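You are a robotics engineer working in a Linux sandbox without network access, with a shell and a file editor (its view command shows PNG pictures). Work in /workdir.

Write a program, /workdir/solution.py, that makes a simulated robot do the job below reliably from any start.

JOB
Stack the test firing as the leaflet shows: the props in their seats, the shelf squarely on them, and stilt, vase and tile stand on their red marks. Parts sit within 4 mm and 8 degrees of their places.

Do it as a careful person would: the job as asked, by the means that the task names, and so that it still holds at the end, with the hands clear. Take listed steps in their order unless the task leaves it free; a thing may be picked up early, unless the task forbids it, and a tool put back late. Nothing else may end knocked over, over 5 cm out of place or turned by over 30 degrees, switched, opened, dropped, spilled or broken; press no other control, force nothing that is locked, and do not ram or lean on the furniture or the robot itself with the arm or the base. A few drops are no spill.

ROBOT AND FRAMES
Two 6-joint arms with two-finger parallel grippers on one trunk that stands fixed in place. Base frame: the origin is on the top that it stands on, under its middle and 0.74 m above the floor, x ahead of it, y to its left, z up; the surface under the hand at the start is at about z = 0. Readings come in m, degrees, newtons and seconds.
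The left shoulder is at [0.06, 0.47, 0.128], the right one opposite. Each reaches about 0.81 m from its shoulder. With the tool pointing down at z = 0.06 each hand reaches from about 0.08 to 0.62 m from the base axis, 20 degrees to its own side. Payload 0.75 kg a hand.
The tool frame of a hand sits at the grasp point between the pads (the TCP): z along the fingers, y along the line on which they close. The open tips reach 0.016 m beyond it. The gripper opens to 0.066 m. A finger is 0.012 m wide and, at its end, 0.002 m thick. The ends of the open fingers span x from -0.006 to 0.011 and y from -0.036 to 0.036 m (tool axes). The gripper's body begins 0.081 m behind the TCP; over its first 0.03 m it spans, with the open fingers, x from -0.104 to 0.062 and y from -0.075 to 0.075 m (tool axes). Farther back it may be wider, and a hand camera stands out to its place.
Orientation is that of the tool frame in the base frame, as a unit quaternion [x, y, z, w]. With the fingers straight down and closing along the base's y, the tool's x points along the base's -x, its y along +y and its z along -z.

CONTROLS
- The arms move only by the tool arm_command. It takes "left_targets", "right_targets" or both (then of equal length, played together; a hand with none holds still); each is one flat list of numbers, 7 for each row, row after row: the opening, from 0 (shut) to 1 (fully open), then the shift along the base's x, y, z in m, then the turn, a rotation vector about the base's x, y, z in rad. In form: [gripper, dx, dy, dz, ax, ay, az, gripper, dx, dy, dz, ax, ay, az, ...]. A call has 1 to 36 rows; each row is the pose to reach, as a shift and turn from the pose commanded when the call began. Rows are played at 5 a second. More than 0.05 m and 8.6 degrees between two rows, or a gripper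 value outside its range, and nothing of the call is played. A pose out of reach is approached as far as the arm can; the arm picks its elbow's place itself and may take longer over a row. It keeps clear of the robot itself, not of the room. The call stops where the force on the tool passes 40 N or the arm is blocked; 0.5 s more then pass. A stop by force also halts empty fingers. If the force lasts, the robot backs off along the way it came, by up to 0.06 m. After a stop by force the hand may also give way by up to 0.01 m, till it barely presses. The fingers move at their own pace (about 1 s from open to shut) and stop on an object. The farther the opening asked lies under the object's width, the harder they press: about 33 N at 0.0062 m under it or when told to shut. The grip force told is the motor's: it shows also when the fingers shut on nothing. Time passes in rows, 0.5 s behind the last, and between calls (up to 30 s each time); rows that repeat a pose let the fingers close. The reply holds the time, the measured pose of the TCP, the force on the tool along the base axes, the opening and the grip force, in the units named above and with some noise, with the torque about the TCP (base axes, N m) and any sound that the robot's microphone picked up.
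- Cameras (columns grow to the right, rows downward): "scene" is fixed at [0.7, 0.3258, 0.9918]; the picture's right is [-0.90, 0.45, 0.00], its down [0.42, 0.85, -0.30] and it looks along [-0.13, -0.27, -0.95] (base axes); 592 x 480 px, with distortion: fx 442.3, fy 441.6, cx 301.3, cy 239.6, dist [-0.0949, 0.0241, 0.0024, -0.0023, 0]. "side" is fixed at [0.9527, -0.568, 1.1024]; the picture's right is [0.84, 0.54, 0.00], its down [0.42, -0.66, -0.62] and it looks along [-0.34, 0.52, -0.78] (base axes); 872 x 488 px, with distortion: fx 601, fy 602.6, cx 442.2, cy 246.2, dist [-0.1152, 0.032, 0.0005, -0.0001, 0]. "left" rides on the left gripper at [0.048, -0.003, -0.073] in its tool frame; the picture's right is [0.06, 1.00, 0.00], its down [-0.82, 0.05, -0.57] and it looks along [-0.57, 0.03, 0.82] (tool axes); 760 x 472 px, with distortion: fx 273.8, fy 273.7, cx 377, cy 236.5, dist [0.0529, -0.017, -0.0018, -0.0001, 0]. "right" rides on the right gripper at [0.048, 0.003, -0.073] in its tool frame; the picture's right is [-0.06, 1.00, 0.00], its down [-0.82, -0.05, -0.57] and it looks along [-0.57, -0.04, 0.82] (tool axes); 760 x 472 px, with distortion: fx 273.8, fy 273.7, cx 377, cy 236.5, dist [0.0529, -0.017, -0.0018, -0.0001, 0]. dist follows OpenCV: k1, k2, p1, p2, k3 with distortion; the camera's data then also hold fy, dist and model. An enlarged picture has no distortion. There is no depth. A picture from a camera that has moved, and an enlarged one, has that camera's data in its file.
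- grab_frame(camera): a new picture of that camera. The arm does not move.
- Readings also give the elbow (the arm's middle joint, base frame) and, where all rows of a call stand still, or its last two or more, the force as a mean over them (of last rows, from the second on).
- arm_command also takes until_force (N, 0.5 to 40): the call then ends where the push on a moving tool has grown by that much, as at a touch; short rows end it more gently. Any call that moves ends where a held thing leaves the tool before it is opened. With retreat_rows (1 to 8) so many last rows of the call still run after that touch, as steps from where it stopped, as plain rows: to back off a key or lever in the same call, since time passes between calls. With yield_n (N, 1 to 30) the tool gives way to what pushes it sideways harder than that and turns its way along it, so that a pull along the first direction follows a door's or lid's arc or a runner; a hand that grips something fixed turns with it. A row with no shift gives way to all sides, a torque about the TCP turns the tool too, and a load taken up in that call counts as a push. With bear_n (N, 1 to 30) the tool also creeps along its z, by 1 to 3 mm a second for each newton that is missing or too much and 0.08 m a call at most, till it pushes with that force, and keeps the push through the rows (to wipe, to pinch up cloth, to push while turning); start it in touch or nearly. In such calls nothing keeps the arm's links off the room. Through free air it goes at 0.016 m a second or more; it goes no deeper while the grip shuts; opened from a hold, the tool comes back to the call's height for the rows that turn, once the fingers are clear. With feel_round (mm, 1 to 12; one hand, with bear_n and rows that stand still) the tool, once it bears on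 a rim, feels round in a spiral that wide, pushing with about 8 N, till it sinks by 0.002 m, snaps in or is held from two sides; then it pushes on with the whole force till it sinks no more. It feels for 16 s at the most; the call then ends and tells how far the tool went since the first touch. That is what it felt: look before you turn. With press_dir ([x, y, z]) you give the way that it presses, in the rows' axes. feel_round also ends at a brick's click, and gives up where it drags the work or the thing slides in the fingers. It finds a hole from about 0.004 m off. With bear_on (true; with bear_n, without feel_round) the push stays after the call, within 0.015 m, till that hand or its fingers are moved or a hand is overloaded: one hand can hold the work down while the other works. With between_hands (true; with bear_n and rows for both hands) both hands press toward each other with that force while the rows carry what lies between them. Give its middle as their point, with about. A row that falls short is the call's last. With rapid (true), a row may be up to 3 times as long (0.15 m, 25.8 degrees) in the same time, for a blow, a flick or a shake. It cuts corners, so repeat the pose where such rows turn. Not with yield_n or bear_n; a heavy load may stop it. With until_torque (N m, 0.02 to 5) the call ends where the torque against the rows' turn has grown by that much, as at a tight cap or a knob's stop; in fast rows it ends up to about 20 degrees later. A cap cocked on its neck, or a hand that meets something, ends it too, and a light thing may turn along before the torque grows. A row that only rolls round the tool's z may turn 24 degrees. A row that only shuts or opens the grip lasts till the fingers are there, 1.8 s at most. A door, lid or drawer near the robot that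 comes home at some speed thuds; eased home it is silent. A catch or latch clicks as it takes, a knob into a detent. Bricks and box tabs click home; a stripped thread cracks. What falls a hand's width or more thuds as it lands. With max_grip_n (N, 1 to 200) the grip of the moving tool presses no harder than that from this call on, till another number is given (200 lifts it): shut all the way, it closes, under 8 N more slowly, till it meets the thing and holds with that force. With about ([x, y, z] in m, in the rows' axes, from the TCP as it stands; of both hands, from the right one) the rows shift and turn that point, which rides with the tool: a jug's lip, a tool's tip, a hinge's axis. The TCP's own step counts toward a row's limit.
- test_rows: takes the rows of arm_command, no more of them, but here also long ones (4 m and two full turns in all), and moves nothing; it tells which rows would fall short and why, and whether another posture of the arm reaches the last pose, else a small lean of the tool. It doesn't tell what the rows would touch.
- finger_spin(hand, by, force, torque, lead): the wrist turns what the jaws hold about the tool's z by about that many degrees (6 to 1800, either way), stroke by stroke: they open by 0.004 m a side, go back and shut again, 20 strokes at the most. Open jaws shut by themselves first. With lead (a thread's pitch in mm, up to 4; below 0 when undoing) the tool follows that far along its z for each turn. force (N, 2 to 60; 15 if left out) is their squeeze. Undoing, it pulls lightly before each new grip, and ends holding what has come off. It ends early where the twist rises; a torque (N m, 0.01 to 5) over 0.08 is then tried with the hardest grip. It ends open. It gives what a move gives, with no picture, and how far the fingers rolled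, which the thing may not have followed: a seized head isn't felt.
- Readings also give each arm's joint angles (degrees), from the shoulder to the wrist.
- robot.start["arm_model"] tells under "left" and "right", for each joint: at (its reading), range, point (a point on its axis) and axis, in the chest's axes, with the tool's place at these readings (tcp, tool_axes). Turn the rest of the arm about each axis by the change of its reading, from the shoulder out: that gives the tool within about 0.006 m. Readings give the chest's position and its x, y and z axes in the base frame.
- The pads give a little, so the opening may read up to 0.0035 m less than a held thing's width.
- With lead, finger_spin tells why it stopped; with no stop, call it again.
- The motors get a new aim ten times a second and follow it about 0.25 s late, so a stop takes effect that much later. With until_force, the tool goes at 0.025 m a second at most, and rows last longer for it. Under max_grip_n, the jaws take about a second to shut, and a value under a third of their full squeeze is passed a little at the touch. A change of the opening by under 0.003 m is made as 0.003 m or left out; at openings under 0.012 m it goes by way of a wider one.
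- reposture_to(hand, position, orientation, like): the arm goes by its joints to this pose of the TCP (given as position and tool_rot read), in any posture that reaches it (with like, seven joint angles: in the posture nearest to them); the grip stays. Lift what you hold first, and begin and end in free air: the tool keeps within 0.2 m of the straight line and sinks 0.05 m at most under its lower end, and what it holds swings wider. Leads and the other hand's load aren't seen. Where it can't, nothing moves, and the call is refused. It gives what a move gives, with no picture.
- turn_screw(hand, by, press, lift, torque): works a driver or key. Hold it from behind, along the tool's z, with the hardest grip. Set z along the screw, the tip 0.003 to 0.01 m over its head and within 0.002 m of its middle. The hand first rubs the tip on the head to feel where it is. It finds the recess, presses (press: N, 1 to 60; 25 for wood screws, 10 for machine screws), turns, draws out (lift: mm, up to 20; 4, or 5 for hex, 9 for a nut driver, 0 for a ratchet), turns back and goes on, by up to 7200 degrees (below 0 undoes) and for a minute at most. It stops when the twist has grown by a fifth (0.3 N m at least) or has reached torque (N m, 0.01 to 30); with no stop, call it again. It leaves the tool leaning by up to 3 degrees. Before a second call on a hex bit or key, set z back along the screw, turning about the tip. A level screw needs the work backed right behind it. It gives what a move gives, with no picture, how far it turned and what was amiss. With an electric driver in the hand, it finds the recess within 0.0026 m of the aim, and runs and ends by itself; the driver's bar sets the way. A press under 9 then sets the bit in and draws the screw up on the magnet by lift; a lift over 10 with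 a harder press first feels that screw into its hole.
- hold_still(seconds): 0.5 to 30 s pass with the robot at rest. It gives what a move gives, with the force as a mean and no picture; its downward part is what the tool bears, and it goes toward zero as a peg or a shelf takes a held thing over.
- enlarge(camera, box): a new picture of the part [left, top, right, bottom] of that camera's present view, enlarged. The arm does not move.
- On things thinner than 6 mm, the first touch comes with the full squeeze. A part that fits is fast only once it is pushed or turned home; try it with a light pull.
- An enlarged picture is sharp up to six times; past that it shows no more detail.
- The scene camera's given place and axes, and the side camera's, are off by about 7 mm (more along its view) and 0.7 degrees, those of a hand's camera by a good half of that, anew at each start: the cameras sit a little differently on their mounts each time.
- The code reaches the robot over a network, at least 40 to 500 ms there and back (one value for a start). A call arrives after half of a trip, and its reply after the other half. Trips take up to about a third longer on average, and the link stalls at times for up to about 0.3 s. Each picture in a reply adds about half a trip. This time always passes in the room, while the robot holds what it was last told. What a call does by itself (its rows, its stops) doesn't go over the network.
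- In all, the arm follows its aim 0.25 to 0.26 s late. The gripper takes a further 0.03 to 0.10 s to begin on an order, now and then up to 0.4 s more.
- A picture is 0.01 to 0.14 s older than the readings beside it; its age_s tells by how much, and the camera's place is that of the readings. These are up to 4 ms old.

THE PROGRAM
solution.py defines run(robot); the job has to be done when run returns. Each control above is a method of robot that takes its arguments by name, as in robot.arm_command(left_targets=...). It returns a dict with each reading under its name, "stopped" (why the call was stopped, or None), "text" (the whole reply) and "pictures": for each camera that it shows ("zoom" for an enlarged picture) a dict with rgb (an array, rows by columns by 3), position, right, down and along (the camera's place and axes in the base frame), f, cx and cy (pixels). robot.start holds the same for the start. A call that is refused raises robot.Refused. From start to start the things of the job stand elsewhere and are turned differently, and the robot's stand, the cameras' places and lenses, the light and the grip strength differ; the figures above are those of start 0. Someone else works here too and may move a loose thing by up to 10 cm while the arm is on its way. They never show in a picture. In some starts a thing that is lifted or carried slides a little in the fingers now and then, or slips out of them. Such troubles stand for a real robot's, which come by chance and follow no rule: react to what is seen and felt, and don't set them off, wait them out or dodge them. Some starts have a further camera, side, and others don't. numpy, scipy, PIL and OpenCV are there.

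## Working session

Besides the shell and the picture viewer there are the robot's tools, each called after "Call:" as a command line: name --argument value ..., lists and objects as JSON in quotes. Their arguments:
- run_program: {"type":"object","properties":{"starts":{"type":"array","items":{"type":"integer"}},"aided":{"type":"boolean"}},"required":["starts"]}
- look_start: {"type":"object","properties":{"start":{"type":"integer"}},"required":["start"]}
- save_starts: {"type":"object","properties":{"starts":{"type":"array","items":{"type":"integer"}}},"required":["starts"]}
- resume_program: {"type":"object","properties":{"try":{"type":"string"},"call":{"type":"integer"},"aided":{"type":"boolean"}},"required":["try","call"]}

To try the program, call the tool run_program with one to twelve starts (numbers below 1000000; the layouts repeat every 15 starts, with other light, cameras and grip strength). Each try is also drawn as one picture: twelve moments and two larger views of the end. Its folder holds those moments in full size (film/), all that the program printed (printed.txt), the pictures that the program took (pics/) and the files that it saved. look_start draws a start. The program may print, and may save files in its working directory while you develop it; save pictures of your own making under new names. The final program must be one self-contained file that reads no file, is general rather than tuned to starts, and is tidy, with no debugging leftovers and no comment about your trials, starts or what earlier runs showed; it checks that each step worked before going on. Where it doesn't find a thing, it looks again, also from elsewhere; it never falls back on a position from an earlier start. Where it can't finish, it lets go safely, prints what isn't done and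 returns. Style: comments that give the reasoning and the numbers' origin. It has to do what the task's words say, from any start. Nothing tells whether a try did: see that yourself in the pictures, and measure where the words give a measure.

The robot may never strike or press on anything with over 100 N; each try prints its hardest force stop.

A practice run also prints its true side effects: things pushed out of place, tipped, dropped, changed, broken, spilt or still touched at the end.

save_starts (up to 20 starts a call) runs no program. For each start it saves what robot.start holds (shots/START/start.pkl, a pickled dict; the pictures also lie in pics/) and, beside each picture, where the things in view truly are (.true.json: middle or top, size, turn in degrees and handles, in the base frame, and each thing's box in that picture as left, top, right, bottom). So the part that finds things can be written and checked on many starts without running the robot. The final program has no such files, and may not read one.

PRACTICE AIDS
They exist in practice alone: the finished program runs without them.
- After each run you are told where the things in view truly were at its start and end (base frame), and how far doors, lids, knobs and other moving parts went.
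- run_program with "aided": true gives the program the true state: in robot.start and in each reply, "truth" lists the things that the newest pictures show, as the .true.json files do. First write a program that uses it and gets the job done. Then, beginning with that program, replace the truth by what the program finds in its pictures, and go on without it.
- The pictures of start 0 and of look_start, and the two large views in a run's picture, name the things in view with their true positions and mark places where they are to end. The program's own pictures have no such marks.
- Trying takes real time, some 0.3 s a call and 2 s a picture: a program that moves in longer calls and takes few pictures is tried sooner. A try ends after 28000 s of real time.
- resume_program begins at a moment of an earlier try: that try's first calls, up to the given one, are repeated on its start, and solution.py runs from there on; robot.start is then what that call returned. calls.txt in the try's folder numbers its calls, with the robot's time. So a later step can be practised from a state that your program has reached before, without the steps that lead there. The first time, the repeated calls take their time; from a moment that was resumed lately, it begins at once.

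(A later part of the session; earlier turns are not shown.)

```bash
cd /workdir; cat src/c_vision.py
```

```text
# ---------------------------------------------------------------------------
# Seeing: the shapes' edges are drawn into a picture, the real edges are sought
# beside them, and camera and things are moved till the two agree.
# ---------------------------------------------------------------------------
# Brightness, red against green and yellow against blue. The two hues count
# double, since shade changes them less than it changes brightness.
OPPONENT = np.array([[0.33, 0.34, 0.33], [1.2, -1.2, 0], [0.6, 0.6, -1.2]], np.float32)
PAINT_HUES = np.array(list(PAINTS.values())) @ OPPONENT.T
WIDEST_SHIFT = 48
NEAR, FAR = (7, 5, 4, 3, 2, 2), (18, 13, 9, 6, 4, 3, 2, 2)  # a fit's reaches, pixels
# Shares of edge points that found their edge.
GOOD_MATCH, CLEAR_MATCH, POOR_MATCH = 0.75, 0.6, 0.4
FIXED = np.diag(doubt(0.01, 0.01, 0.001, 0.001) ** 2)  # a camera's place that is known


class Picture:
    """A picture with its lens. Camera axes: x right, y down, z along."""

    def __init__(self, data):
        self.rgb = data["rgb"]
        self.size = np.array(self.rgb.shape[1::-1])
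        self.f = np.array([data["f"], data.get("fy", data["f"])])
        self.centre = np.array([data["cx"], data["cy"]])
        self.dist = np.array(data.get("dist", np.zeros(5)), float)
        axes = np.c_[data["right"], data["down"], data["along"]]
        self.told = pose(data["position"], Rotation.from_matrix(axes).as_matrix())
        self.hues = cv2.GaussianBlur(self.rgb.astype(np.float32) @ OPPONENT.T, (0, 0), 0.7)
        self._slopes = {}

    def pixels(self, points):
        depth = np.maximum(points[..., 2], 1e-4)
        x, y = points[..., 0] / depth, points[..., 1] / depth
        k1, k2, p1, p2, _ = self.dist
        r2 = np.minimum(x * x + y * y, 3.0)  # the lens model ends at the corners
        gain = 1 + k1 * r2 + k2 * r2 * r2
        bent = np.stack([x * gain + 2 * p1 * x * y + p2 * (r2 + 2 * x * x),
                         y * gain + p1 * (r2 + 2 * y * y) + 2 * p2 * x * y], -1)
        return bent * self.f + self.centre

    def rays(self, pixels):
        rays = np.c_[(pixels - self.centre) / self.f, np.ones(len(pixels))]
        for _ in range(6):
            rays[:, :2] += (pixels - self.pixels(rays)) / self.f
        return rays

    def holds(self, pixels, margin=0):
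        return ((pixels >= margin) & (pixels <= self.size - 1 - margin)).all(-1)

    def slopes(self, shrink):
        """The hues' slopes across and down a shrunk copy, with a border all round."""
        if shrink not in self._slopes:
            small = cv2.GaussianBlur(self.hues, (0, 0), 0.7 * shrink)[::shrink, ::shrink]
            slopes = np.dstack([cv2.Sobel(small, -1, 1, 0), cv2.Sobel(small, -1, 0, 1)]) / 8
            slopes /= norm(slopes)[..., None] + 6  # so that no one strong edge decides
            self._slopes[shrink] = np.pad(slopes, [(WIDEST_SHIFT,) * 2] * 2 + [(0, 0)])
        return self._slopes[shrink]


# A picture, the pose expected of its camera, that pose's covariance, and balls
# (x, y, z, radius) round the robot, which may hide things.
View = collections.namedtuple("View", "picture camera cov balls", defaults=[np.zeros((0, 4))])


def cast(things, camera, rays):
    """Depth, thing and paint that each ray meets first; -1 stands for the room."""
    depth = np.full(len(rays), np.inf)
    owner, paint = np.full(len(rays), -1), np.full(len(rays), -1)
    units = rays / norm(rays)[:, None]
    for k, thing in enumerate(things):
        shape, T = thing.shape, inv(camera) @ thing.T
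        near = np.flatnonzero(norm(np.cross(units, apply(T, shape.middle))) < shape.radius)
        if not len(near):
            continue
        corners = apply(T, shape.points)[shape.faces]
        front = np.flatnonzero(np.linalg.det(corners) < -1e-13)
        if not len(front):
            continue
        # A ray meets a triangle where it is a positive mix of the corners.
        unmix = np.linalg.inv(corners[front]).transpose(2, 1, 0).astype(np.float32)
        mix = rays[near].astype(np.float32) @ unmix
        with np.errstate(divide="ignore"):
            reach = np.where(mix.min(0) >= 0, 1 / mix.sum(0), np.inf)
        face = (reach - shape.lifts[front].astype(np.float32)).argmin(1)
        reach = reach[np.arange(len(near)), face]
        wins = reach < depth[near]
        depth[near[wins]], owner[near[wins]] = reach[wins], k
        paint[near[wins]] = shape.paints[front[face[wins]]]
    return depth, owner, paint


class Edges:
    """Points along the visible edges of the watched things in one picture."""

    def __init__(self, view, camera, things, watched, spacing=5.0):
        self.picture, self.things = view.picture, things
        rows = [self._sample(things.index(thing), camera, spacing) for thing in watched]
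        self.owner, self.local, self.along, self.is_mark = map(np.concatenate, zip(*rows))
        points, pixels, normals = self.place(camera)
        aside = [self.picture.rays(pixels + side * normals) for side in (-2, 2)]
        found = cast(things, camera, np.vstack([points / points[:, 2:], *aside]))
        depth, owner, paint = (a.reshape(3, -1) for a in found)
        hidden = depth[0] < points[:, 2] - 3 * MM
        # Next to a finger, a thing lies in too deep a shade to be seen.
        covered = (depth < points[:, 2] - 6 * MM) | (paint == PAINT_NAMES.index("black"))
        hidden |= (covered & (owner != self.owner)).any(0)
        balls, units = apply(inv(camera), view.balls[:, :3]), points / norm(points)[:, None]
        hidden |= (norm(np.cross(units[:, None], balls)) < view.balls[:, 3]).any(1)
        before = np.where(self.is_mark, PAINT_NAMES.index("red"), paint[1])
        self.change = PAINT_HUES[paint[2]] - PAINT_HUES[before]
        # Against the room, or between like colours, either side may be the brighter.
        self.unsure = (paint[1:] < 0).any(0) | (norm(self.change) < 45)
        keep = ~hidden & (norm(self.change) > 15)
        for name in ("owner", "local", "along", "is_mark", "change", "unsure"):
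            setattr(self, name, getattr(self, name)[keep])

    def _sample(self, k, camera, spacing):
        shape, T = self.things[k].shape, inv(camera) @ self.things[k].T
        front = ((inv(T)[:3, 3] - shape.points[shape.faces[:, 0]]) * shape.normals).sum(1) > 0
        a, b = shape.sides.T
        shows = (front[a] != front[b]) | (
            front[a] & ((a == b) | (shape.paints[a] != shape.paints[b])))
        lines = np.r_[shape.points[shape.edges[shows]], shape.marks]
        # Short pieces keep the spacing even along lines that run toward the lens.
        count = np.ceil(norm(lines[:, 1] - lines[:, 0]) / (4 * MM) + 1e-6).astype(int)
        line = np.repeat(np.arange(len(lines)), count)
        nth = np.arange(len(line)) - np.repeat(np.cumsum(count) - count, count)
        piece = (lines[line, 1] - lines[line, 0]) / count[line, None]
        start = lines[line, 0] + piece * nth[:, None]
        ends = apply(T, np.stack([start, start + piece], 1))
        pixels = self.picture.pixels(ends)
        seen = (ends[..., 2] > 0.02).all(1) & self.picture.holds(pixels, 6).any(1)
        run = np.r_[0, np.cumsum(norm(pixels[:, 1] - pixels[:, 0]) * seen)]
        stops = np.arange(spacing / 2, run[-1], spacing)
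        i = np.searchsorted(run, stops, "right") - 1
        local = start[i] + piece[i] * ((stops - run[i]) / (run[i + 1] - run[i]))[:, None]
        inside = self.picture.holds(self.picture.pixels(apply(T, local)), 6)
        i, local = i[inside], local[inside]
        return np.full(len(i), k), local, piece[i] / norm(piece[i])[:, None], line[i] >= shows.sum()

    def place(self, camera):
        """The points in the camera's axes, their pixels and the edges' normals."""
        T = (inv(camera) @ np.array([thing.T for thing in self.things]))[self.owner]
        points = np.einsum("nij,nj->ni", T[:, :3, :3], self.local) + T[:, :3, 3]
        ahead = points + np.einsum("nij,nj->ni", T[:, :3, :3], self.along) * 1e-4
        pixels = self.picture.pixels(points)
        tangents = self.picture.pixels(ahead) - pixels
        tangents /= norm(tangents)[:, None] + 1e-12
        return points, pixels, tangents[:, ::-1] * (1, -1)

    def search(self, camera, reach):
        """Find the real edge within `reach` pixels of each point."""
        points, pixels, normals = self.place(camera)
        if not len(points):
            self.found, self.weight = pixels, np.zeros(0)
            return
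        offsets = np.arange(-reach - 0.5, reach + 0.6, 0.5)
        tangents = normals[:, ::-1] * (-1, 1)

        def slope(offset):
            line = pixels[:, None] + offset[..., None] * normals[:, None]
            total = 0
            for sign, t in itertools.product((-1, 1), (-1.5, 0, 1.5)):
                at = line + 0.75 * sign * normals[:, None] + t * tangents[:, None]
                total = total + sign * cv2.remap(self.picture.hues, at.astype(np.float32), None,
                                                 cv2.INTER_LINEAR, borderMode=cv2.BORDER_REPLICATE)
            return total / 4.5

        # A red line is two opposite edges, one line's width apart.
        half = np.maximum(0.4 * MARK_WIDTH * self.picture.f[0] / points[:, 2], 1.0) * self.is_mark
        step = slope(offsets + half[:, None])
        if self.is_mark.any():
            step[self.is_mark] = (step - slope(offsets - half[:, None]))[self.is_mark] / 2
        size = norm(step) + 1e-6
        agree = (step * self.change[:, None]).sum(2) / size / norm(self.change)[:, None]
        score = size * np.clip(1.5 * agree, 0.8 * self.unsure[:, None], 1)
        left, mid, right = score[:, :-2], score[:, 1:-1], score[:, 2:]
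        peaks = np.where((mid > left) & (mid >= right), mid, 0)
        best = (np.sqrt(peaks) * np.exp(-0.5 * (offsets[1:-1] / reach) ** 2)).argmax(1)
        left, mid, right, peak = (a[np.arange(len(best)), best] for a in (left, mid, right, peaks))
        fine = np.clip(0.5 * (right - left) / np.maximum(2 * mid - left - right, 1e-6), -1, 1)
        self.found = pixels + (offsets[1:-1][best] + 0.5 * fine)[:, None] * normals
        # Grain gives slopes of about 2 a pixel, a clear edge 10 or more.
        self.weight = np.clip((peak - 2.5) / 7.5, 0, 1)

    def misses(self, camera):
        _, pixels, normals = self.place(camera)
        return ((self.found - pixels) * normals).sum(1)

    def best_shifts(self, camera, reach, shrink, count=1):
        """(score, shift in pixels) where all points together best lie on edges."""
        _, pixels, normals = self.place(camera)
        use = ~self.is_mark & self.picture.holds(pixels, shrink)
        if use.sum() < 8:
            return []
        unit = self.change / norm(self.change)[:, None]
        expected = (normals[:, :, None] * unit[:, None]).reshape(-1, 6).astype(np.float32)
        slopes, r = self.picture.slopes(shrink), min(int(reach / shrink), WIDEST_SHIFT)
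        at = np.rint(pixels[use] / shrink).astype(int) + WIDEST_SHIFT
        score = sum(slopes[v - r:v + r + 1, u - r:u + r + 1] @ e
                    for e, (u, v) in zip(expected[use], at)) / use.sum()
        v, u = np.nonzero(score >= cv2.dilate(score, np.ones((5, 5))))
        return [(score[v[k], u[k]], np.array([u[k] - r, v[k] - r]) * float(shrink))
                for k in np.argsort(-score[v, u])[:count]]


class Fit:
    """Cameras and watched things, moved till their edges match the views.

    The things themselves stay as they are: `seen` has a copy of each at its new
    pose. Things that ride go with the first camera, which sets out from `first`,
    if that is given. In a rigid fit the cameras alone move.
    """

    def __init__(self, views, things, watched, reaches, first=None, rigid=False):
        self.views, self.cameras = views, [view.camera for view in views]
        self.seen = {thing: thing.moved_to(thing.T) for thing in things}
        twins, watched = list(self.seen.values()), [self.seen[thing] for thing in watched]
        free = [twin for twin in watched if twin.doubt is not None and not rigid]
        # A round thing shows no turn about its axis, so it keeps the one it has.
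        stiffness = block_diag(*(np.linalg.inv(view.cov) for view in views), *(
            np.diag(twin.doubt ** -2) + (0 if twin.shape.period else 1e9) * np.outer(axis, axis)
            for twin in free for axis in [np.r_[0, 0, 0, twin.T[:3, 2]]]))
        moved = np.zeros(len(stiffness))
        if first is not None:
            moved[:6] = step_between(self.camera, first)
            self._move(moved, free)
        for n, reach in enumerate(reaches):
            if n % 2 == 0:
                self.edges = [Edges(*pair, twins, watched) for pair in zip(views, self.cameras)]
            for edges, camera in zip(self.edges, self.cameras):
                edges.search(camera, reach)
            for _ in range(3):
                rows = [self._slopes(k, twins, free) for k in range(len(views))]
                J, miss, weight = map(np.concatenate, zip(*rows))
                # Far misses are other edges. Neighbouring points err together, so
                # each counts as 1.5 pixels of noise.
                weight = weight / (1 + (miss / (0.35 * reach)) ** 2) ** 2 / 1.5 ** 2
                H = stiffness + J.T @ (J * weight[:, None])
                step = np.linalg.solve(H, J.T @ (miss * weight) - stiffness @ moved)
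                moved += step
                self._move(step, free)
        self.camera_cov = np.linalg.inv(H)[:6, :6]
        self.good = [(np.abs(edges.misses(camera)) < 1.3) & (edges.weight > 0.1)
                     for edges, camera in zip(self.edges, self.cameras)]
        self.share = self.good[0].sum() / max(len(self.good[0]), 1)
        for thing, twin in self.seen.items():
            twin.points, twin.share = self.match(thing)

    @property
    def camera(self):
        return self.cameras[0]

    def match(self, thing, view=0):
        """A thing's edge points in a view, and the share of them that found an edge."""
        good = self.good[view][self.edges[view].owner == list(self.seen).index(thing)]
        return len(good), good.sum() / max(len(good), 1)

    def _move(self, step, free):
        steps, before = step.reshape(-1, 6), self.camera
        self.cameras = [nudged(*pair) for pair in zip(self.cameras, steps)]
        for twin, part in zip(free, steps[len(self.cameras):]):
            twin.T = nudged(twin.T, part)
        for twin in self.seen.values():
            if twin.rides:
                twin.T = self.camera @ inv(before) @ twin.T

    def _slopes(self, view, twins, free):
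        """How a view's misses change with the steps; the misses; and their weights."""
        edges, camera = self.edges[view], self.cameras[view]
        points, pixels, normals = edges.place(camera)
        pull = np.c_[normals, -(normals * points[:, :2]).sum(1) / points[:, 2]]
        pull = (pull * edges.picture.f[0] / points[:, 2:]) @ camera[:3, :3].T
        world = apply(camera, points)

        def about(T, part):
            return np.c_[pull, np.cross(world - T[:3, 3], pull)] * part[:, None]

        rides = np.array([float(twin.rides) for twin in twins])[edges.owner]
        columns = [about(T, rides * (k == 0) - (k == view)) for k, T in enumerate(self.cameras)]
        columns += [about(twin.T, edges.owner == twins.index(twin)) for twin in free]
        return np.hstack(columns), ((edges.found - pixels) * normals).sum(1), edges.weight


def refit(views, things, thing, guesses, spread):
    """The pose of one thing that best explains the views, if clearly better than its own."""
    others = [other for other in things if other is not thing]

    def fitted(T, doubt, reaches):
        guess = Thing(thing.name, T, doubt, thing.shape)
        fit = Fit(views, others + [guess], [guess], reaches)
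        good = np.concatenate(fit.good)
        return good.sum() / (len(good) + 10), fit.seen[guess].T

    score, T = fitted(thing.T, None, NEAR[-1:])
    if score < GOOD_MATCH:
        T = max([(score + 0.1, T)] + [fitted(guess, spread, FAR) for guess in guesses],
                key=lambda pair: pair[0])[1]
    return T


def swung(picture, camera, shift):
    """The camera, turned so that what it sees moves by so many pixels."""
    return camera @ pose(R=turn([shift[1] / picture.f[1], -shift[0] / picture.f[0], 0]))


def slid(picture, camera, thing, shift):
    """The thing's pose, moved level so that it shows so many pixels aside."""
    pixel = picture.pixels(apply(inv(camera), thing.middle)) + shift
    ray = camera[:3, :3] @ picture.rays(pixel[None])[0]
    way = camera[:3, 3] - thing.middle
    return shifted(thing.T, way - ray * way[2] / ray[2])
```

```bash
cd /workdir; cat src/d_arm.py
```

```text
# ---------------------------------------------------------------------------
# The arms. Link sizes and ranges are those of robot.start["arm_model"].
# ---------------------------------------------------------------------------
UPPER_ARM, FOREARM, HAND_LENGTH = np.hypot(0.3, 0.06), 0.3, 0.1998
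ELBOW_BEND = np.arctan2(0.06, 0.3)
FULL_REACH = UPPER_ARM + FOREARM
FULL_OPENING = 66 * MM
# The wrist keeps some 20 degrees off its straight posture, where it would flip.
JOINT_LOW = np.array([-170, -100, 4, -130, 18, -168]) * DEG
JOINT_HIGH = np.array([170, 68, 170, 130, 122, 168]) * DEG
# Half the width of each joint's friction band, measured by slow reversals.
FRICTION = np.array([0.32, 0.68, 0.43, 0.09, 0.07, 0.23]) * DEG
# How far a joint ends from where this model expects it.
SCATTER = np.array([0.1, 0.15, 0.2, 0.15, 0.2, 0.17]) * DEG
# Sag of each joint for a metre of level lever to the elbow, wrist and hand.
SAG = np.array([[0, 0, 0], [0.8, 0.6, 1.0], [0, 0.6, 1.0],
                [0, 0, 5], [0, 0, 4], [0, 0, 0]]) * DEG
HAND_WEIGHT_AT = np.array([-0.015, 0, -0.1])


class Arm:
    """Moves one arm so that its readings, not its aims, follow a path."""

    def __init__(self, robot, name):
        self.robot, self.name = robot, name
        self.side = 1 if name == "right" else -1
        self.shoulder = np.add(robot.start["chest position"],
                               robot.start["arm_model"][name]["point"][1])
        self.read(robot.start)
        self.opening = 1.0
        # For each joint: the sag beyond the model, and the friction band.
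        self.give = np.c_[np.zeros(6), FRICTION]
        self.give_cov = np.array([np.diag([(0.2 * DEG) ** 2, (0.15 * f) ** 2]) for f in FRICTION])
        self.aimed = self.forward(self.resting_aim(self.q))

    def frames(self, q):
        """The tool's pose, and each joint's place and axis."""
        waist = rot_z(self.side * q[0])
        fore = waist @ rot_y(q[1] + q[2])
        rolled = fore @ rot_z(self.side * q[3])
        R = rolled @ rot_y(q[4]) @ rot_z(self.side * q[5])
        elbow = self.shoulder + UPPER_ARM * waist @ rot_y(q[1] + ELBOW_BEND)[:, 2]
        wrist = elbow + FOREARM * fore[:, 2]
        places = np.array([self.shoulder, self.shoulder, elbow, wrist, wrist, wrist])
        axes = np.array([self.side * UP, waist[:, 1], waist[:, 1],
                         self.side * fore[:, 2], rolled[:, 1], self.side * R[:, 2]])
        return pose(wrist + HAND_LENGTH * R[:, 2], R), places, axes

    def forward(self, q):
        return self.frames(q)[0]

    def to_wrist(self, T):
        return T[:3, 3] - HAND_LENGTH * T[:3, 2] - self.shoulder

    def inverse(self, T):
        """The joints, elbow up, that come nearest to a pose."""
        x, y, z = self.to_wrist(T)
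        span = min(np.sqrt(x * x + y * y + z * z), FULL_REACH - 1e-6)
        lift = np.arccos((UPPER_ARM ** 2 + span ** 2 - FOREARM ** 2) / (2 * UPPER_ARM * span))
        fold = np.arccos((span ** 2 - UPPER_ARM ** 2 - FOREARM ** 2) / (2 * UPPER_ARM * FOREARM))
        waist, upper = np.arctan2(y, x), np.arctan2(np.hypot(x, y), z) - lift
        M = (rot_z(waist) @ rot_y(upper + fold)).T @ T[:3, :3]
        return np.array([self.side * waist, upper - ELBOW_BEND, fold + ELBOW_BEND,
                         self.side * np.arctan2(M[1, 2], M[0, 2]), np.arccos(M[2, 2]),
                         self.side * np.arctan2(M[2, 1], -M[2, 0])])

    def read(self, reply):
        R = Rotation.from_quat(reply[self.name + "_tool_rot"]).as_matrix()
        self.told = pose(reply[self.name + "_position"], R)
        self.width = reply[self.name + "_grip_width"]

    @property
    def q(self):
        return self.inverse(self.told)

    def sag(self, q):
        T, places, axes = self.frames(q)
        weights = np.array([places[2], places[3], apply(T, HAND_WEIGHT_AT)])
        moments = np.cross(weights - places[:, None], -UP)
        return ((moments * axes[:, None]).sum(2) * SAG).sum(1)

    def resting_aim(self, q):
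        """The aim that holds the joints at q with no strain on their friction."""
        return q - self.sag(q) - self.give[:, 0]

    def play(self, aims):
        """Send tool poses as rows: 36 a call, each under 50 mm and 8.6 degrees."""
        steps = [(a, step_between(a, b)) for a, b in zip([self.aimed, *aims], aims)]
        aims = [nudged(a, step * (k + 1) / n) for a, step in steps
                for n in [int(max(norm(step[:3]) / (48 * MM), norm(step[3:]) / (8.4 * DEG))) + 1]
                for k in range(n)]
        for first in range(0, len(aims), 36):
            batch = aims[first:first + 36]
            rows = [[self.opening, *step_between(self.aimed, T)] for T in batch]
            reply = self.robot.arm_command(**{self.name + "_targets": np.ravel(rows).tolist()})
            self.read(reply)
            self.aimed = batch[-1]
            if reply["stopped"]:
                self.aimed = self.forward(self.resting_aim(self.q))
                self.give_cov[:, 0, 0] += (0.5 * DEG) ** 2
                raise Trouble(f"the {self.name} arm stopped: {reply['stopped']}")

    def follow(self, legs, free=True):
        """Follow legs of joint readings, one a row. `free` says that nothing is touched.

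        A joint moves only once its aim leads by the friction band. Two more rows
        at the end let it catch up.
        """
        start, aims = self.q, []
        travel = np.abs(legs[-1][-1] - start).max()
        for leg in legs:
            lead, start = np.clip((leg[-1] - start) / SCATTER, -1, 1), leg[-1]
            aims += [self.forward(self.resting_aim(q) + lead * self.give[:, 1]) for q in leg]
        self.play(aims + [aims[-1]] * 2)
        # The miss at the end tells sag and friction, by a Kalman step for each joint.
        miss = self.q - start
        self.give_cov[:, 0, 0] += (0.04 * DEG + 0.003 * travel) ** 2
        for j in np.flatnonzero((np.abs(lead) > 0.9) & free):
            row = np.array([1, -lead[j]])
            gain = self.give_cov[j] @ row / (row @ self.give_cov[j] @ row + SCATTER[j] ** 2)
            self.give[j] += gain * miss[j]
            self.give_cov[j] -= np.outer(gain, row @ self.give_cov[j])

    def set_fingers(self, width):
        """Open or shut to a width; five rows are the second that this takes."""
        self.opening = float(np.clip(width / FULL_OPENING, 0, 1))
        self.play([self.aimed] * 5)

    def settle_aim(self):
        """Make the aim known exactly: rows only ever tell its change."""
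        self.aimed = self.forward(self.resting_aim(self.q))
        self.read(self.robot.reposture_to(
            hand=self.name, position=self.aimed[:3, 3].tolist(),
            orientation=Rotation.from_matrix(self.aimed[:3, :3]).as_quat().tolist()))


def eased(count):
    """Fractions of a move, row by row, that start and end gently."""
    return (1 - np.cos(np.pi * np.arange(1, count + 1) / count)) / 2


def hand_axes(heading, tilt):
    """Fingers closing level, tilted from straight down to point along heading."""
    return rot_z(heading) @ rot_y(np.pi - tilt)
```

```bash
cd /workdir; cat src/e_hand.py
```

```text
# ---------------------------------------------------------------------------
# A hand: an arm that knows, from its camera, where its fingers truly are.
# ---------------------------------------------------------------------------
# The readings' error is modelled as an offset in each joint, a slack in each
# that is forgotten as the posture changes, and a shift of the arm's base against
# the frame in which the scene camera placed the things.
OFFSET_DOUBT = np.array([2, 2, 2, 3, 3, 3]) * DEG
SLACK_DOUBT, SLACK_MEMORY, SLACK_FLOOR = 0.35 * DEG, 60 * DEG, 0.06 * DEG
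BASE_DOUBT = np.array([15, 15, 3]) * MM
# Balls round the gripper's body (x, y, z, radius in tool axes): the fingers'
# rail, the block behind it, the camera and the wrist.
BODY = np.array([(0, y, -88, 22) for y in range(-60, 61, 20)]
                + [(-90, 0, -84, 26), (-65, 0, -88, 26), (-40, 0, -100, 26)]
                + [(48, 0, -80, 16), (48, 0, -97, 16)]
                + [(0, 0, z, 38) for z in range(-120, -211, -30)]) * MM
# The links are bars of some 22 mm radius; the rest is for the doubt in their places.
LINK_RADIUS = 27 * MM
# The gaps kept on the way by the fingers and by the arm, and what will do at need.
ROOMS = np.array([(15, 15), (15, 8), (12, 2), (6, 0)]) * MM
ROW_SHIFT, ROW_TURN = 30 * MM, 8 * DEG  # the most for a row, under the limits
# How far a thing may be from where it was: at rest, gripped, and after a slide.
STANDING, IN_HAND, SLID = doubt(1.5, 0.05, 0.05, 1.5), doubt(0.5, 0.5, 0.6, 0.6), doubt(4, 4, 8, 8)
PAD = np.array([3, 0, 11]) * MM  # the middle of the fingertips' pads, in tool axes


def size_of(step):
    """A step as one length. Height matters less, and a turn acts over 35 mm."""
    return max(norm(step[:2]), abs(step[2]) / 2, 35 * MM * norm(step[3:]))


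class Hand(Arm):
    def __init__(self, robot, name, bench):
        super().__init__(robot, name)
        self.bench, self.held = bench, None
        # The held thing's pose in tool axes: as last seen, and as it was gripped.
        self.grasp = self.gripped = None
        self.mount = inv(self.told) @ Picture(robot.start["pictures"][name]).told
        self.error = np.zeros(15)
        self.error_cov = np.diag(np.r_[OFFSET_DOUBT, [SLACK_DOUBT] * 6, BASE_DOUBT] ** 2)
        # Parked ahead of its shoulder and a little outward, it hides nothing.
        self.home = self.inverse(pose(self.shoulder + (0.25, -0.08 * self.side, 0.11),
                                      hand_axes(0, 0)))

    def true_frames(self, q):
        T, places, axes = self.frames(q + self.error[:6] + self.error[6:12])
        return shifted(T, self.error[12:]), places + self.error[12:], axes

    @property
    def tool(self):
        return self.true_frames(self.q)[0]

    def joints_for(self, T):
        return self.inverse(shifted(T, -self.error[12:])) - self.error[:6] - self.error[6:12]

    def span(self, T):
        return norm(self.to_wrist(T) - self.error[12:])

    def fingers(self, tool):
        return [Thing("finger", tool @ pose((0, side * self.width / 2, 0)), None, shape, True)
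                for side, shape in FINGERS.items()]

    def hold(self, thing):
        """Take note that the thing rides with the hand from now on; None ends that."""
        if self.held:
            self.held.rides = False
        self.held = thing
        if thing:
            thing.rides, thing.doubt = True, IN_HAND
            self.grasp = self.gripped = inv(self.tool) @ thing.T
        # A change of load bends the arm anew.
        self.give_cov[:, 0, 0] += (0.25 * DEG) ** 2
        self.error_cov[6:12, 6:12] += np.eye(6) * (0.15 * DEG) ** 2

    def follow(self, legs, free=True):
        before = self.q
        try:
            super().follow(legs, free)
        finally:
            kept = np.exp(-norm(self.q - before) / SLACK_MEMORY)
            scale = np.r_[np.ones(6), np.full(6, kept), np.ones(3)]
            self.error *= scale
            self.error_cov *= np.outer(scale, scale)
            self.error_cov[6:12, 6:12] += np.eye(6) * (
                (1 - kept ** 2) * SLACK_DOUBT ** 2 + SLACK_FLOOR ** 2)
            if self.held:
                self.held.T = self.tool @ self.grasp

    # -- Looking ------------------------------------------------------------
    def find_mount(self):
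        """Find the camera's true place on the hand, from the open fingertips."""
        zoom = self.robot.enlarge(camera=self.name, box=[230, 130, 530, 316])
        picture, fingers = Picture(zoom["pictures"]["zoom"]), self.fingers(pose())
        for finger in fingers:
            finger.rides = False
        cov = np.diag(doubt(4, 4, 0.4, 0.4) ** 2)
        fits = [Fit(picture, self.mount, cov, fingers, fingers, (50, 35, 25) + FAR[:-2],
                    nudged(self.mount, np.r_[aside, 0, 0, 0, 0]))
                for aside in [(0, 0), *circle(5 * MM, n=4)]]
        self.mount = max(fits, key=lambda fit: fit.share).camera
        return max(fit.share for fit in fits)

    def look(self, sought=None):
        """Take a picture, and correct the hand's pose and the things' by it.

        The held thing and the sought one are also looked for farther off.
        """
        picture = Picture(self.robot.grab_frame(camera=self.name)["pictures"][self.name])
        tool, places, axes = self.true_frames(self.q)
        camera = tool @ self.mount
        J = np.c_[np.cross(axes, camera[:3, 3] - places), axes].T
        J = np.c_[J, J, np.eye(6, 3)]
        cov = J @ self.error_cov @ J.T
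        # Starting from the pose as gripped keeps a faint bias from adding up.
        if self.held:
            self.held.T = tool @ self.gripped
        things = self.bench.things + self.fingers(tool)
        fit = best_fit(picture, camera, cov, things, self.bench.watched)
        if fit.share < POOR_MATCH:
            raise Trouble(f"the {self.name} camera does not show what was expected")
        gain = self.error_cov @ J.T @ np.linalg.inv(cov)
        self.error += gain @ step_between(camera, fit.camera)
        self.error_cov -= gain @ (cov - fit.camera_cov) @ gain.T
        tool = fit.camera @ inv(self.mount)
        if sought:
            aside = [np.r_[way, 0, 0, 0, 0] for way in [(0, 0), *circle(5 * MM, n=4)]]
            fit.seek(sought, [nudged(sought.T, step) for step in aside], 3 * sought.doubt)
        if self.held:
            pad, T = apply(tool, PAD), tool @ self.gripped
            fit.seek(self.held, [pose(pad - drop * UP, turn(swing * tool[:3, 1])) @ shifted(T, -pad)
                                 for drop in (0, 6 * MM) for swing in (0, -10 * DEG, 10 * DEG)], SLID)
        for thing in self.bench.watched:
            twin = fit.seen[thing]
            thing.points, thing.share = twin.points, twin.share
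            if thing.in_sight:
                thing.T = twin.T
        if self.held:
            if self.held.in_sight:
                self.grasp = inv(tool) @ self.held.T
            if size_of(step_between(self.gripped, self.grasp)) > 1.5 * MM:
                self.gripped = self.grasp
            self.held.T = self.tool @ self.grasp
        return fit

    # -- Moving -------------------------------------------------------------
    def gaps(self, q, width, things, load=None):
        """The least gaps to the things: of the fingers with a (shape, grasp) load,
        and of the rest of the arm."""
        T, (shoulder, _, elbow, wrist, _, _), axes = self.true_frames(q)
        fine = [shape.skin + (0, side * width / 2, 0) for side, shape in FINGERS.items()]
        fine = np.vstack(fine + ([apply(load[1], load[0].skin)] if load else []))
        # The upper arm runs straight for most of its length, then bends to the elbow.
        bar = turn(-ELBOW_BEND * axes[1]) @ (elbow - shoulder)
        links = np.r_[np.linspace(shoulder, shoulder + bar, 24), np.linspace(elbow, wrist, 16)]
        radii = np.r_[BODY[:, 3], np.full(len(links), LINK_RADIUS)]
        return np.array([clearance(apply(T, fine), 0, things),
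                         clearance(np.r_[apply(T, BODY[:, :3]), links], radii, things)])

    def slide(self, T, pace=8 * MM, free=True):
        """Go straight to a pose nearby. Four rows or more end truest."""
        start, step = self.tool, step_between(self.tool, T)
        count = max(int(1.6 * max(norm(step[:3]) / pace, norm(step[3:]) / (3 * DEG))) + 2, 4)
        self.follow([[self.joints_for(nudged(start, step * f)) for f in eased(count)]], free)

    def raised(self, q, lift):
        """The joints that hold the tool higher up, drawn in where the reach ends."""
        T = shifted(self.true_frames(q)[0], lift * UP)
        way = self.to_wrist(T)
        level = np.sqrt(max(max(self.span(self.true_frames(q)[0]), 0.58) ** 2 - way[2] ** 2, 0.04))
        return self.joints_for(shifted(T, way * (1, 1, 0) * min(level / norm(way[:2]) - 1, 0)))

    def leg(self, a, b):
        """Rows of joint readings from a to b."""
        poses = [self.forward(q) for q in np.linspace(a, b, 7)]
        steps = np.array([step_between(*pair) for pair in zip(poses, poses[1:])])
        rows = 6 * max(norm(steps[:, :3]).max() / ROW_SHIFT, norm(steps[:, 3:]).max() / ROW_TURN)
        return [a + (b - a) * f for f in eased(int(1.7 * rows) + 2)] if rows > 0.03 else [b]

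    def ways(self, q):
        """Postures to pass on the way to q: ever higher ones, then detours at random."""
        lifts = itertools.product(np.array([0, 30, 60, 100, 150]) * MM, repeat=2)
        for first, last in sorted(lifts, key=sum):
            yield [self.raised(self.q, first), self.raised(q, last)]
        chance = np.random.default_rng(0)
        for _ in range(40):
            a, b = (self.raised(end, chance.uniform(0, 80 * MM)) for end in (self.q, q))
            via = self.raised(a + (b - a) * chance.uniform(0, 1, 6), chance.uniform(0, 120 * MM))
            yield [a, via, b]

    def travel(self, q):
        """Go to a posture by the first way that keeps clear of everything."""
        things = [thing for thing in self.bench.things if thing is not self.held]
        load = self.held and (self.held.shape, self.grasp)
        ends = [(self.forward(end)[:3, 3], self.gaps(end, self.width, things, load))
                for end in (self.q, q)]

        def clear(row, room):
            # Near its ends, a way cannot have much more room than they have.
            near = [gaps - 2 * MM + 0.15 * norm(self.forward(row)[:3, 3] - p) for p, gaps in ends]
            return (self.gaps(row, self.width, things, load) >= np.min([room, *near], 0)).all()

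        for room, way in itertools.product(ROOMS, self.ways(q)):
            pairs = list(zip([self.q, *way], [*way, q]))
            if all(clear(row, room) for a, b in pairs
                   for row in np.linspace(a, b, 2 * len(self.leg(a, b)))):
                return self.follow([self.leg(a, b) for a, b in pairs if norm(b - a) > 1e-3] or [[q]])
        raise Trouble(f"the {self.name} arm finds no clear way")

    def close_in(self, T, within, point=pose(), pace=8 * MM):
        """Slide to a pose, again and again till a point of the tool is near enough.

        Every move ends some 0.7 mm off at random, which the readings show.
        """
        for _ in range(5):
            if size_of(step_between(self.tool @ point, T @ point)) < within:
                return
            self.slide(T, pace)


def best_fit(picture, camera, cov, things, watched):
    """Fit from the expected camera; where that matches badly, from likely others.

    The things are freed last, since one could otherwise settle on a wrong edge.
    """
    standing = [thing for thing in watched if not thing.rides]
    fit = Fit(picture, camera, cov, things, standing, NEAR, rigid=True)
    chance = np.random.default_rng(0)
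    for count in (1, 12, 40):
        if fit.share >= CLEAR_MATCH:
            break
        guesses = [camera] + [nudged(camera, step) for step in
                              chance.multivariate_normal(np.zeros(6), cov, count - 1)]
        found = [(score, swung(picture, guess, shift)) for guess in guesses
                 for score, shift in Edges(picture, guess, things, standing, 12)
                 .best_shifts(guess, 60, 3)]
        found.sort(key=lambda pair: -pair[0])
        fits = [Fit(picture, camera, cov, things, standing, FAR, first, rigid=True)
                for _, first in found[:3]]
        fit = max([fit, *fits], key=lambda fit: fit.share)
    return Fit(picture, camera, cov, things, watched, NEAR, fit.camera)
```

```bash
cd /workdir; cat src/f_plan.py src/g_scene.py src/h_job.py
```

```text
# ---------------------------------------------------------------------------
# Planning: which hand takes a part, and how, so that both ends of its trip are
# within reach and leave room for the hand.
# ---------------------------------------------------------------------------
STAND_OFF = 35 * MM  # from here on the fingers go straight in, steered by the camera
HOVER = 22 * MM  # and from this height a part goes straight down
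LONGEST_SPAN = FULL_REACH - 11 * MM  # leaves the elbow some 20 degrees of bend
AMPLE_GAPS = np.array([8, 14]) * MM  # for the fingers, and for the arm that no camera sees
TILTS = np.arange(-30, 71, 10)
# For each part: the point between the pads (mm), the hand's headings (degrees)
# and the part's width there. Props and tiles hang from above their middles; the
# shelf is taken by the bar between its two finger holes.
TILE_GRIPS = [((0, y, 37), [90], 7) for y in (-4, 0, 4)] + [((0, 0, 38), [0], 26)]
GRIPS = {
    "stilt": [((0, 0, 8), range(0, 120, 15), 42)],
    "bowl": [((0, 0, 25), [0], 57)],
    "prop": [((0, 0, 44), [0], 25)],
    "shelf": [((0, 0, 6), [0, 180], 24)],
    "vase": [((0, 0, 21), [0], 52.6)],
    "stand": [((0, y, 11), [90], 25.8) for y in (-24, -12, 0, 12, 24)],
    "blue tile": TILE_GRIPS,
    "green tile": TILE_GRIPS,
}
Grip = collections.namedtuple("Grip", "T width opening cost")
Trip = collections.namedtuple("Trip", "cost thing hand grip take put")


def grips_on(thing):
    for point, headings, width in GRIPS[thing.name]:
        for heading, tilt in itertools.product(headings, TILTS):
            R = hand_axes(heading * DEG, tilt * DEG)
            # A steep hand sees its target from above, and a grip over the middle
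            # of a part is not twisted by its weight.
            cost = (tilt / 45) ** 2 + (point[1] / 25) ** 2
            yield Grip(pose(np.array(point) * MM - R @ PAD, R), width * MM,
                       min((width + 18) * MM, FULL_OPENING), cost)


def alike_turns(shape):
    """The turns about the vertical that leave a shape as it was."""
    return [pose(R=rot_z(a)) for a in np.arange(0, 2 * np.pi - 1e-6, shape.period or 10 * DEG)]


def backed(tool, by):
    return tool @ pose((0, 0, -by))


def strain(hand, tools):
    """What the poses cost the arm: infinite out of its reach, high near its limits."""
    span = max(hand.span(T) for T in tools)
    if span > LONGEST_SPAN:
        return np.inf
    joints = np.array([hand.joints_for(T) for T in tools])
    spare = min((joints - JOINT_LOW).min(), (JOINT_HIGH - joints).min())
    if spare < 0:
        return np.inf
    return max(1 - (LONGEST_SPAN - span) / (25 * MM), 0) ** 2 + max(1 - spare / (10 * DEG), 0) ** 2


def best_turn(hand, thing, at, grip, others):
    """(cost, turn) of the best way to hold a thing that stands at a pose."""
    there = thing.moved_to(at)
    options = []
    for spin in alike_turns(thing.shape):
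        tool = at @ spin @ grip.T
        tools = [tool, backed(tool, STAND_OFF), shifted(tool, HOVER * UP)]
        options.append((strain(hand, tools), spin, tools))
    best = (np.inf, None)
    for cost, spin, tools in sorted(options, key=lambda option: option[0]):
        if cost >= best[0]:
            break
        joints = [hand.joints_for(T) for T in tools]
        gaps = np.min([hand.gaps(q, grip.opening, others) for q in joints], 0)
        if min(*gaps, *hand.gaps(joints[0], grip.opening, [there])) > 1 * MM:
            sight = np.linspace((tools[0] @ hand.mount)[:3, 3], at[:3, 3] + 12 * MM * UP, 12)
            hidden = clearance(sight[:-3], 0, others, 8 * MM) < 8 * MM
            cost += 3 * (np.maximum(1 - gaps / AMPLE_GAPS, 0) ** 2).sum() + 2 * hidden
            best = min(best, (cost, spin), key=lambda option: option[0])
    return best


def best_trip(hands, thing, start, goal, others):
    """The cheapest way for one hand to carry a thing from start to goal, if any."""
    best = Trip(np.inf, *[None] * 5)
    for grip in sorted(grips_on(thing), key=lambda grip: grip.cost):
        for hand in hands:
            cost, spins = grip.cost, []
            for at in (goal, start):
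                if cost < best.cost:
                    more, spin = best_turn(hand, thing, at, grip, others)
                    cost += more
                    spins.append(spin)
            if cost < best.cost:
                best = Trip(cost, thing, hand, grip, *spins[::-1])
    return best


def free_spots(thing, others):
    """Upright poses on the board and the slab that leave room round the thing."""
    reach = norm(thing.shape.points[:, :2]).max()
    spots = []
    for base in (other for other in others if other.name in ("board", "slab")):
        top = 12 * MM if base.name == "board" else 30 * MM
        half = base.shape.high[:2] - reach - 10 * MM
        for x, y in itertools.product(*(np.arange(-h, h, 15 * MM) for h in half)):
            if base.name == "slab" and norm(np.array(SEATS)[:, :2] * MM - (x, y)).min() < reach + 20 * MM:
                continue
            T = base.T @ pose((x, y, top))
            above = apply(T, [(0, 0, reach + 21 * MM)])
            if clearance(apply(T, at_height(circle(reach + 15 * MM, n=12), 4 * MM)), 0, others) > 0 \
                    and clearance(above, reach, others) > 20 * MM:
                spots.append(T)
    return spots


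def best_relay(hands, thing, goal, others):
    """(cost, first trip, spot) for putting a thing down on its way, to take it anew."""
    def farthest(spot):
        return max(norm(spot[:2, 3] - hand.shoulder[:2]) for hand in hands)

    best = (np.inf, None, None)
    for spot in sorted(free_spots(thing, others), key=farthest)[:24:3]:
        first = best_trip(hands, thing, thing.T, spot, others)
        if first.cost < best[0]:
            cost = first.cost + best_trip(hands, thing, spot, goal, others).cost
            best = min(best, (cost, first, spot), key=lambda option: option[0])
    return best


class Bench:
    def __init__(self, robot):
        self.robot, self.things = robot, []

    @property
    def watched(self):
        return [thing for thing in self.things if thing.name != "table"]

    def named(self, name):
        return [thing for thing in self.things if thing.name == name]

    def besides(self, thing):
        return [other for other in self.things if other is not thing]


# ---------------------------------------------------------------------------
# The job.
# ---------------------------------------------------------------------------
# A part, what bears it, its place there, and the depth of its recess in mm.
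Step = collections.namedtuple("Step", "name bearer place depth")
# The seat that lies across the bowl from the props is filled first, while the
# other two still leave room for the hand; the same goes for the farther slot.
STEPS = [Step("stilt", "slab", STILT_MARK, 0),
         Step("bowl", "stilt", BOWL_REST, 0),
         *[Step("prop", "slab", SEATS[k], 4) for k in (2, 0, 1)],
         Step("shelf", "slab", SHELF_REST, 0),
         Step("vase", "shelf", VASE_MARK, 0),
         Step("stand", "shelf", STAND_MARK, 0),
         *[Step(name, "stand", SLOTS[name], 13) for name in ("green tile", "blue tile")]]
LET_GO = doubt(2, 1.5, 2.5, 2.5)
RELAY_COST = 1.0


def rested(thing, goal):
    """The thing's pose, level at the goal's height and turned like it, if it looks the same."""
    off = wrap(yaw_of(thing.T) - yaw_of(goal), thing.shape.period) if thing.shape.period else 0
    return pose((*thing.p[:2], goal[2, 3]), rot_z(yaw_of(goal) + off))


class Job:
    def __init__(self, robot):
        self.robot, self.bench = robot, Bench(robot)
        self.hands = [Hand(robot, name, self.bench) for name in ("left", "right")]

    def goal(self, step):
        bearer = self.bench.named(step.bearer)[0]
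        return bearer.T @ pose(np.array(step.place) * MM)

    def begin(self):
        for hand in self.hands:
            hand.follow([hand.leg(hand.q, hand.home)])
            hand.settle_aim()
            hand.find_mount()
        self.bench.survey()
        for hand in self.hands:
            self.get_bearings(hand)

    def get_bearings(self, hand):
        """Before a hand comes near anything, it learns its errors from well above."""
        board = self.bench.named("board")[0]
        x, y = board.p[0], hand.shoulder[1] / 2
        for place, tilt in (((x, y * 1.3, 0.21), -10), ((x + 0.04, y * 0.9, 0.17), 0)):
            hand.travel(hand.joints_for(pose(place, hand_axes(0, tilt * DEG))))
            hand.look()
        hand.travel(hand.home)

    def take(self, trip):
        hand, thing, grip = trip.hand, trip.thing, trip.grip

        def target(back):
            return backed(thing.T @ trip.take @ grip.T, back)

        def look():
            hand.look(thing)
            if not thing.in_sight:
                raise Trouble(f"the {thing.name} is not where it was")

        hand.set_fingers(grip.opening)
        hand.travel(hand.joints_for(target(STAND_OFF)))
        look()
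        hand.close_in(target(STAND_OFF), 3 * MM)
        hand.close_in(target(12 * MM), 2 * MM)
        look()
        hand.close_in(target(0), 1.2 * MM)
        hand.set_fingers(0)
        # The pads give, so a held thing reads up to 3.5 mm under its width.
        if not -5 * MM < hand.width - grip.width < 3 * MM:
            raise Trouble(f"the fingers missed the {thing.name}")
        # The fingers have centred it. It still stands level, which fixes its pose best.
        across = hand.tool[:3, 1] * (1, 1, 0)
        thing.T = shifted(thing.T, across * (across @ (hand.tool - target(0))[:3, 3]))
        look()
        hand.hold(thing)
        hand.slide(shifted(hand.tool, HOVER * UP), free=False)
        hand.look()
        if hand.width < grip.width - 5 * MM:
            raise Trouble(f"the {thing.name} has slipped out")

    def put(self, trip, goal, depth):
        hand, thing = trip.hand, trip.thing

        def target(height):
            return shifted(goal(), height * UP) @ inv(hand.grasp)

        def height():
            return thing.p[2] - goal()[2, 3]

        def look():
            hand.look()
            if hand.width < trip.grip.width - 5 * MM:
                raise Trouble(f"the {thing.name} has slipped out")

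        def sink(aim, enough):
            """Go down toward a height; tell whether the thing got low enough."""
            for more in (0, 1.5 * MM):
                hand.slide(target(aim - more), pace=4 * MM, free=False)
                if height() < enough:
                    return True
            return False

        hand.travel(hand.joints_for(target(HOVER)))
        look()
        for _ in range(15):
            hand.slide(target(depth + 7 * MM))
            look()
            if size_of(step_between(thing.T, goal()) * (1, 1, 0, 1, 1, 1)) > 1.5 * MM:
                hand.slide(target(depth + 15 * MM))
            elif not depth:
                sink(-2.5 * MM, 1 * MM)
                break
            elif sink(depth - 4 * MM, depth - 2 * MM):
                if depth > 5 * MM:
                    sink(1.5 * MM, 4.5 * MM)
                else:
                    sink(-1.5 * MM, 1.5 * MM)
                break
            else:
                hand.slide(target(depth + 15 * MM), free=False)
        else:
            raise Trouble(f"the {thing.name} does not go in")
        look()
        hand.set_fingers(trip.grip.opening)
        hand.hold(None)
        thing.T, thing.doubt = rested(thing, goal()), LET_GO
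        hand.slide(backed(hand.tool, STAND_OFF), free=False)
        hand.look(thing)
        thing.T, thing.doubt = rested(thing, goal()), STANDING
        hand.look()

    def carry(self, trip, goal, depth):
        self.take(trip)
        self.put(trip, lambda: goal() @ trip.put @ inv(trip.take), depth)
        trip.thing.T = rested(trip.thing, goal())

    def park(self):
        for hand in self.hands:
            if hand.opening == 0:
                hand.set_fingers(hand.width + 18 * MM)
                hand.hold(None)
                hand.slide(backed(hand.tool, STAND_OFF), free=False)
            if norm(hand.q - hand.home) > 0.1:
                hand.travel(hand.home)

    def do(self, step):
        things = [t for t in self.bench.named(step.name) if t not in self.placed]
        trips = [best_trip(self.hands, t, t.T, self.goal(step), self.bench.besides(t))
                 for t in things]
        trip = min(trips, key=lambda trip: trip.cost)
        if step.name == "prop" and trip.cost > RELAY_COST:
            thing = min(things, key=lambda thing: norm(thing.p - self.goal(step)[:3, 3]))
            cost, first, spot = best_relay(self.hands, thing, self.goal(step), self.bench.besides(thing))
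            if cost + RELAY_COST < trip.cost:
                return self.carry(first, lambda: spot, 0)
        self.carry(trip, lambda: self.goal(step), step.depth * MM)
        self.placed.append(trip.thing)

    def run(self):
        self.placed, troubles = [], 0
        self.begin()
        while len(self.placed) < len(STEPS) and troubles < 4:
            try:
                self.do(STEPS[len(self.placed)])
            except Trouble as trouble:
                print(trouble)
                troubles += 1
            self.park()
            self.bench.survey()


def run(robot):
    Job(robot).run()
```

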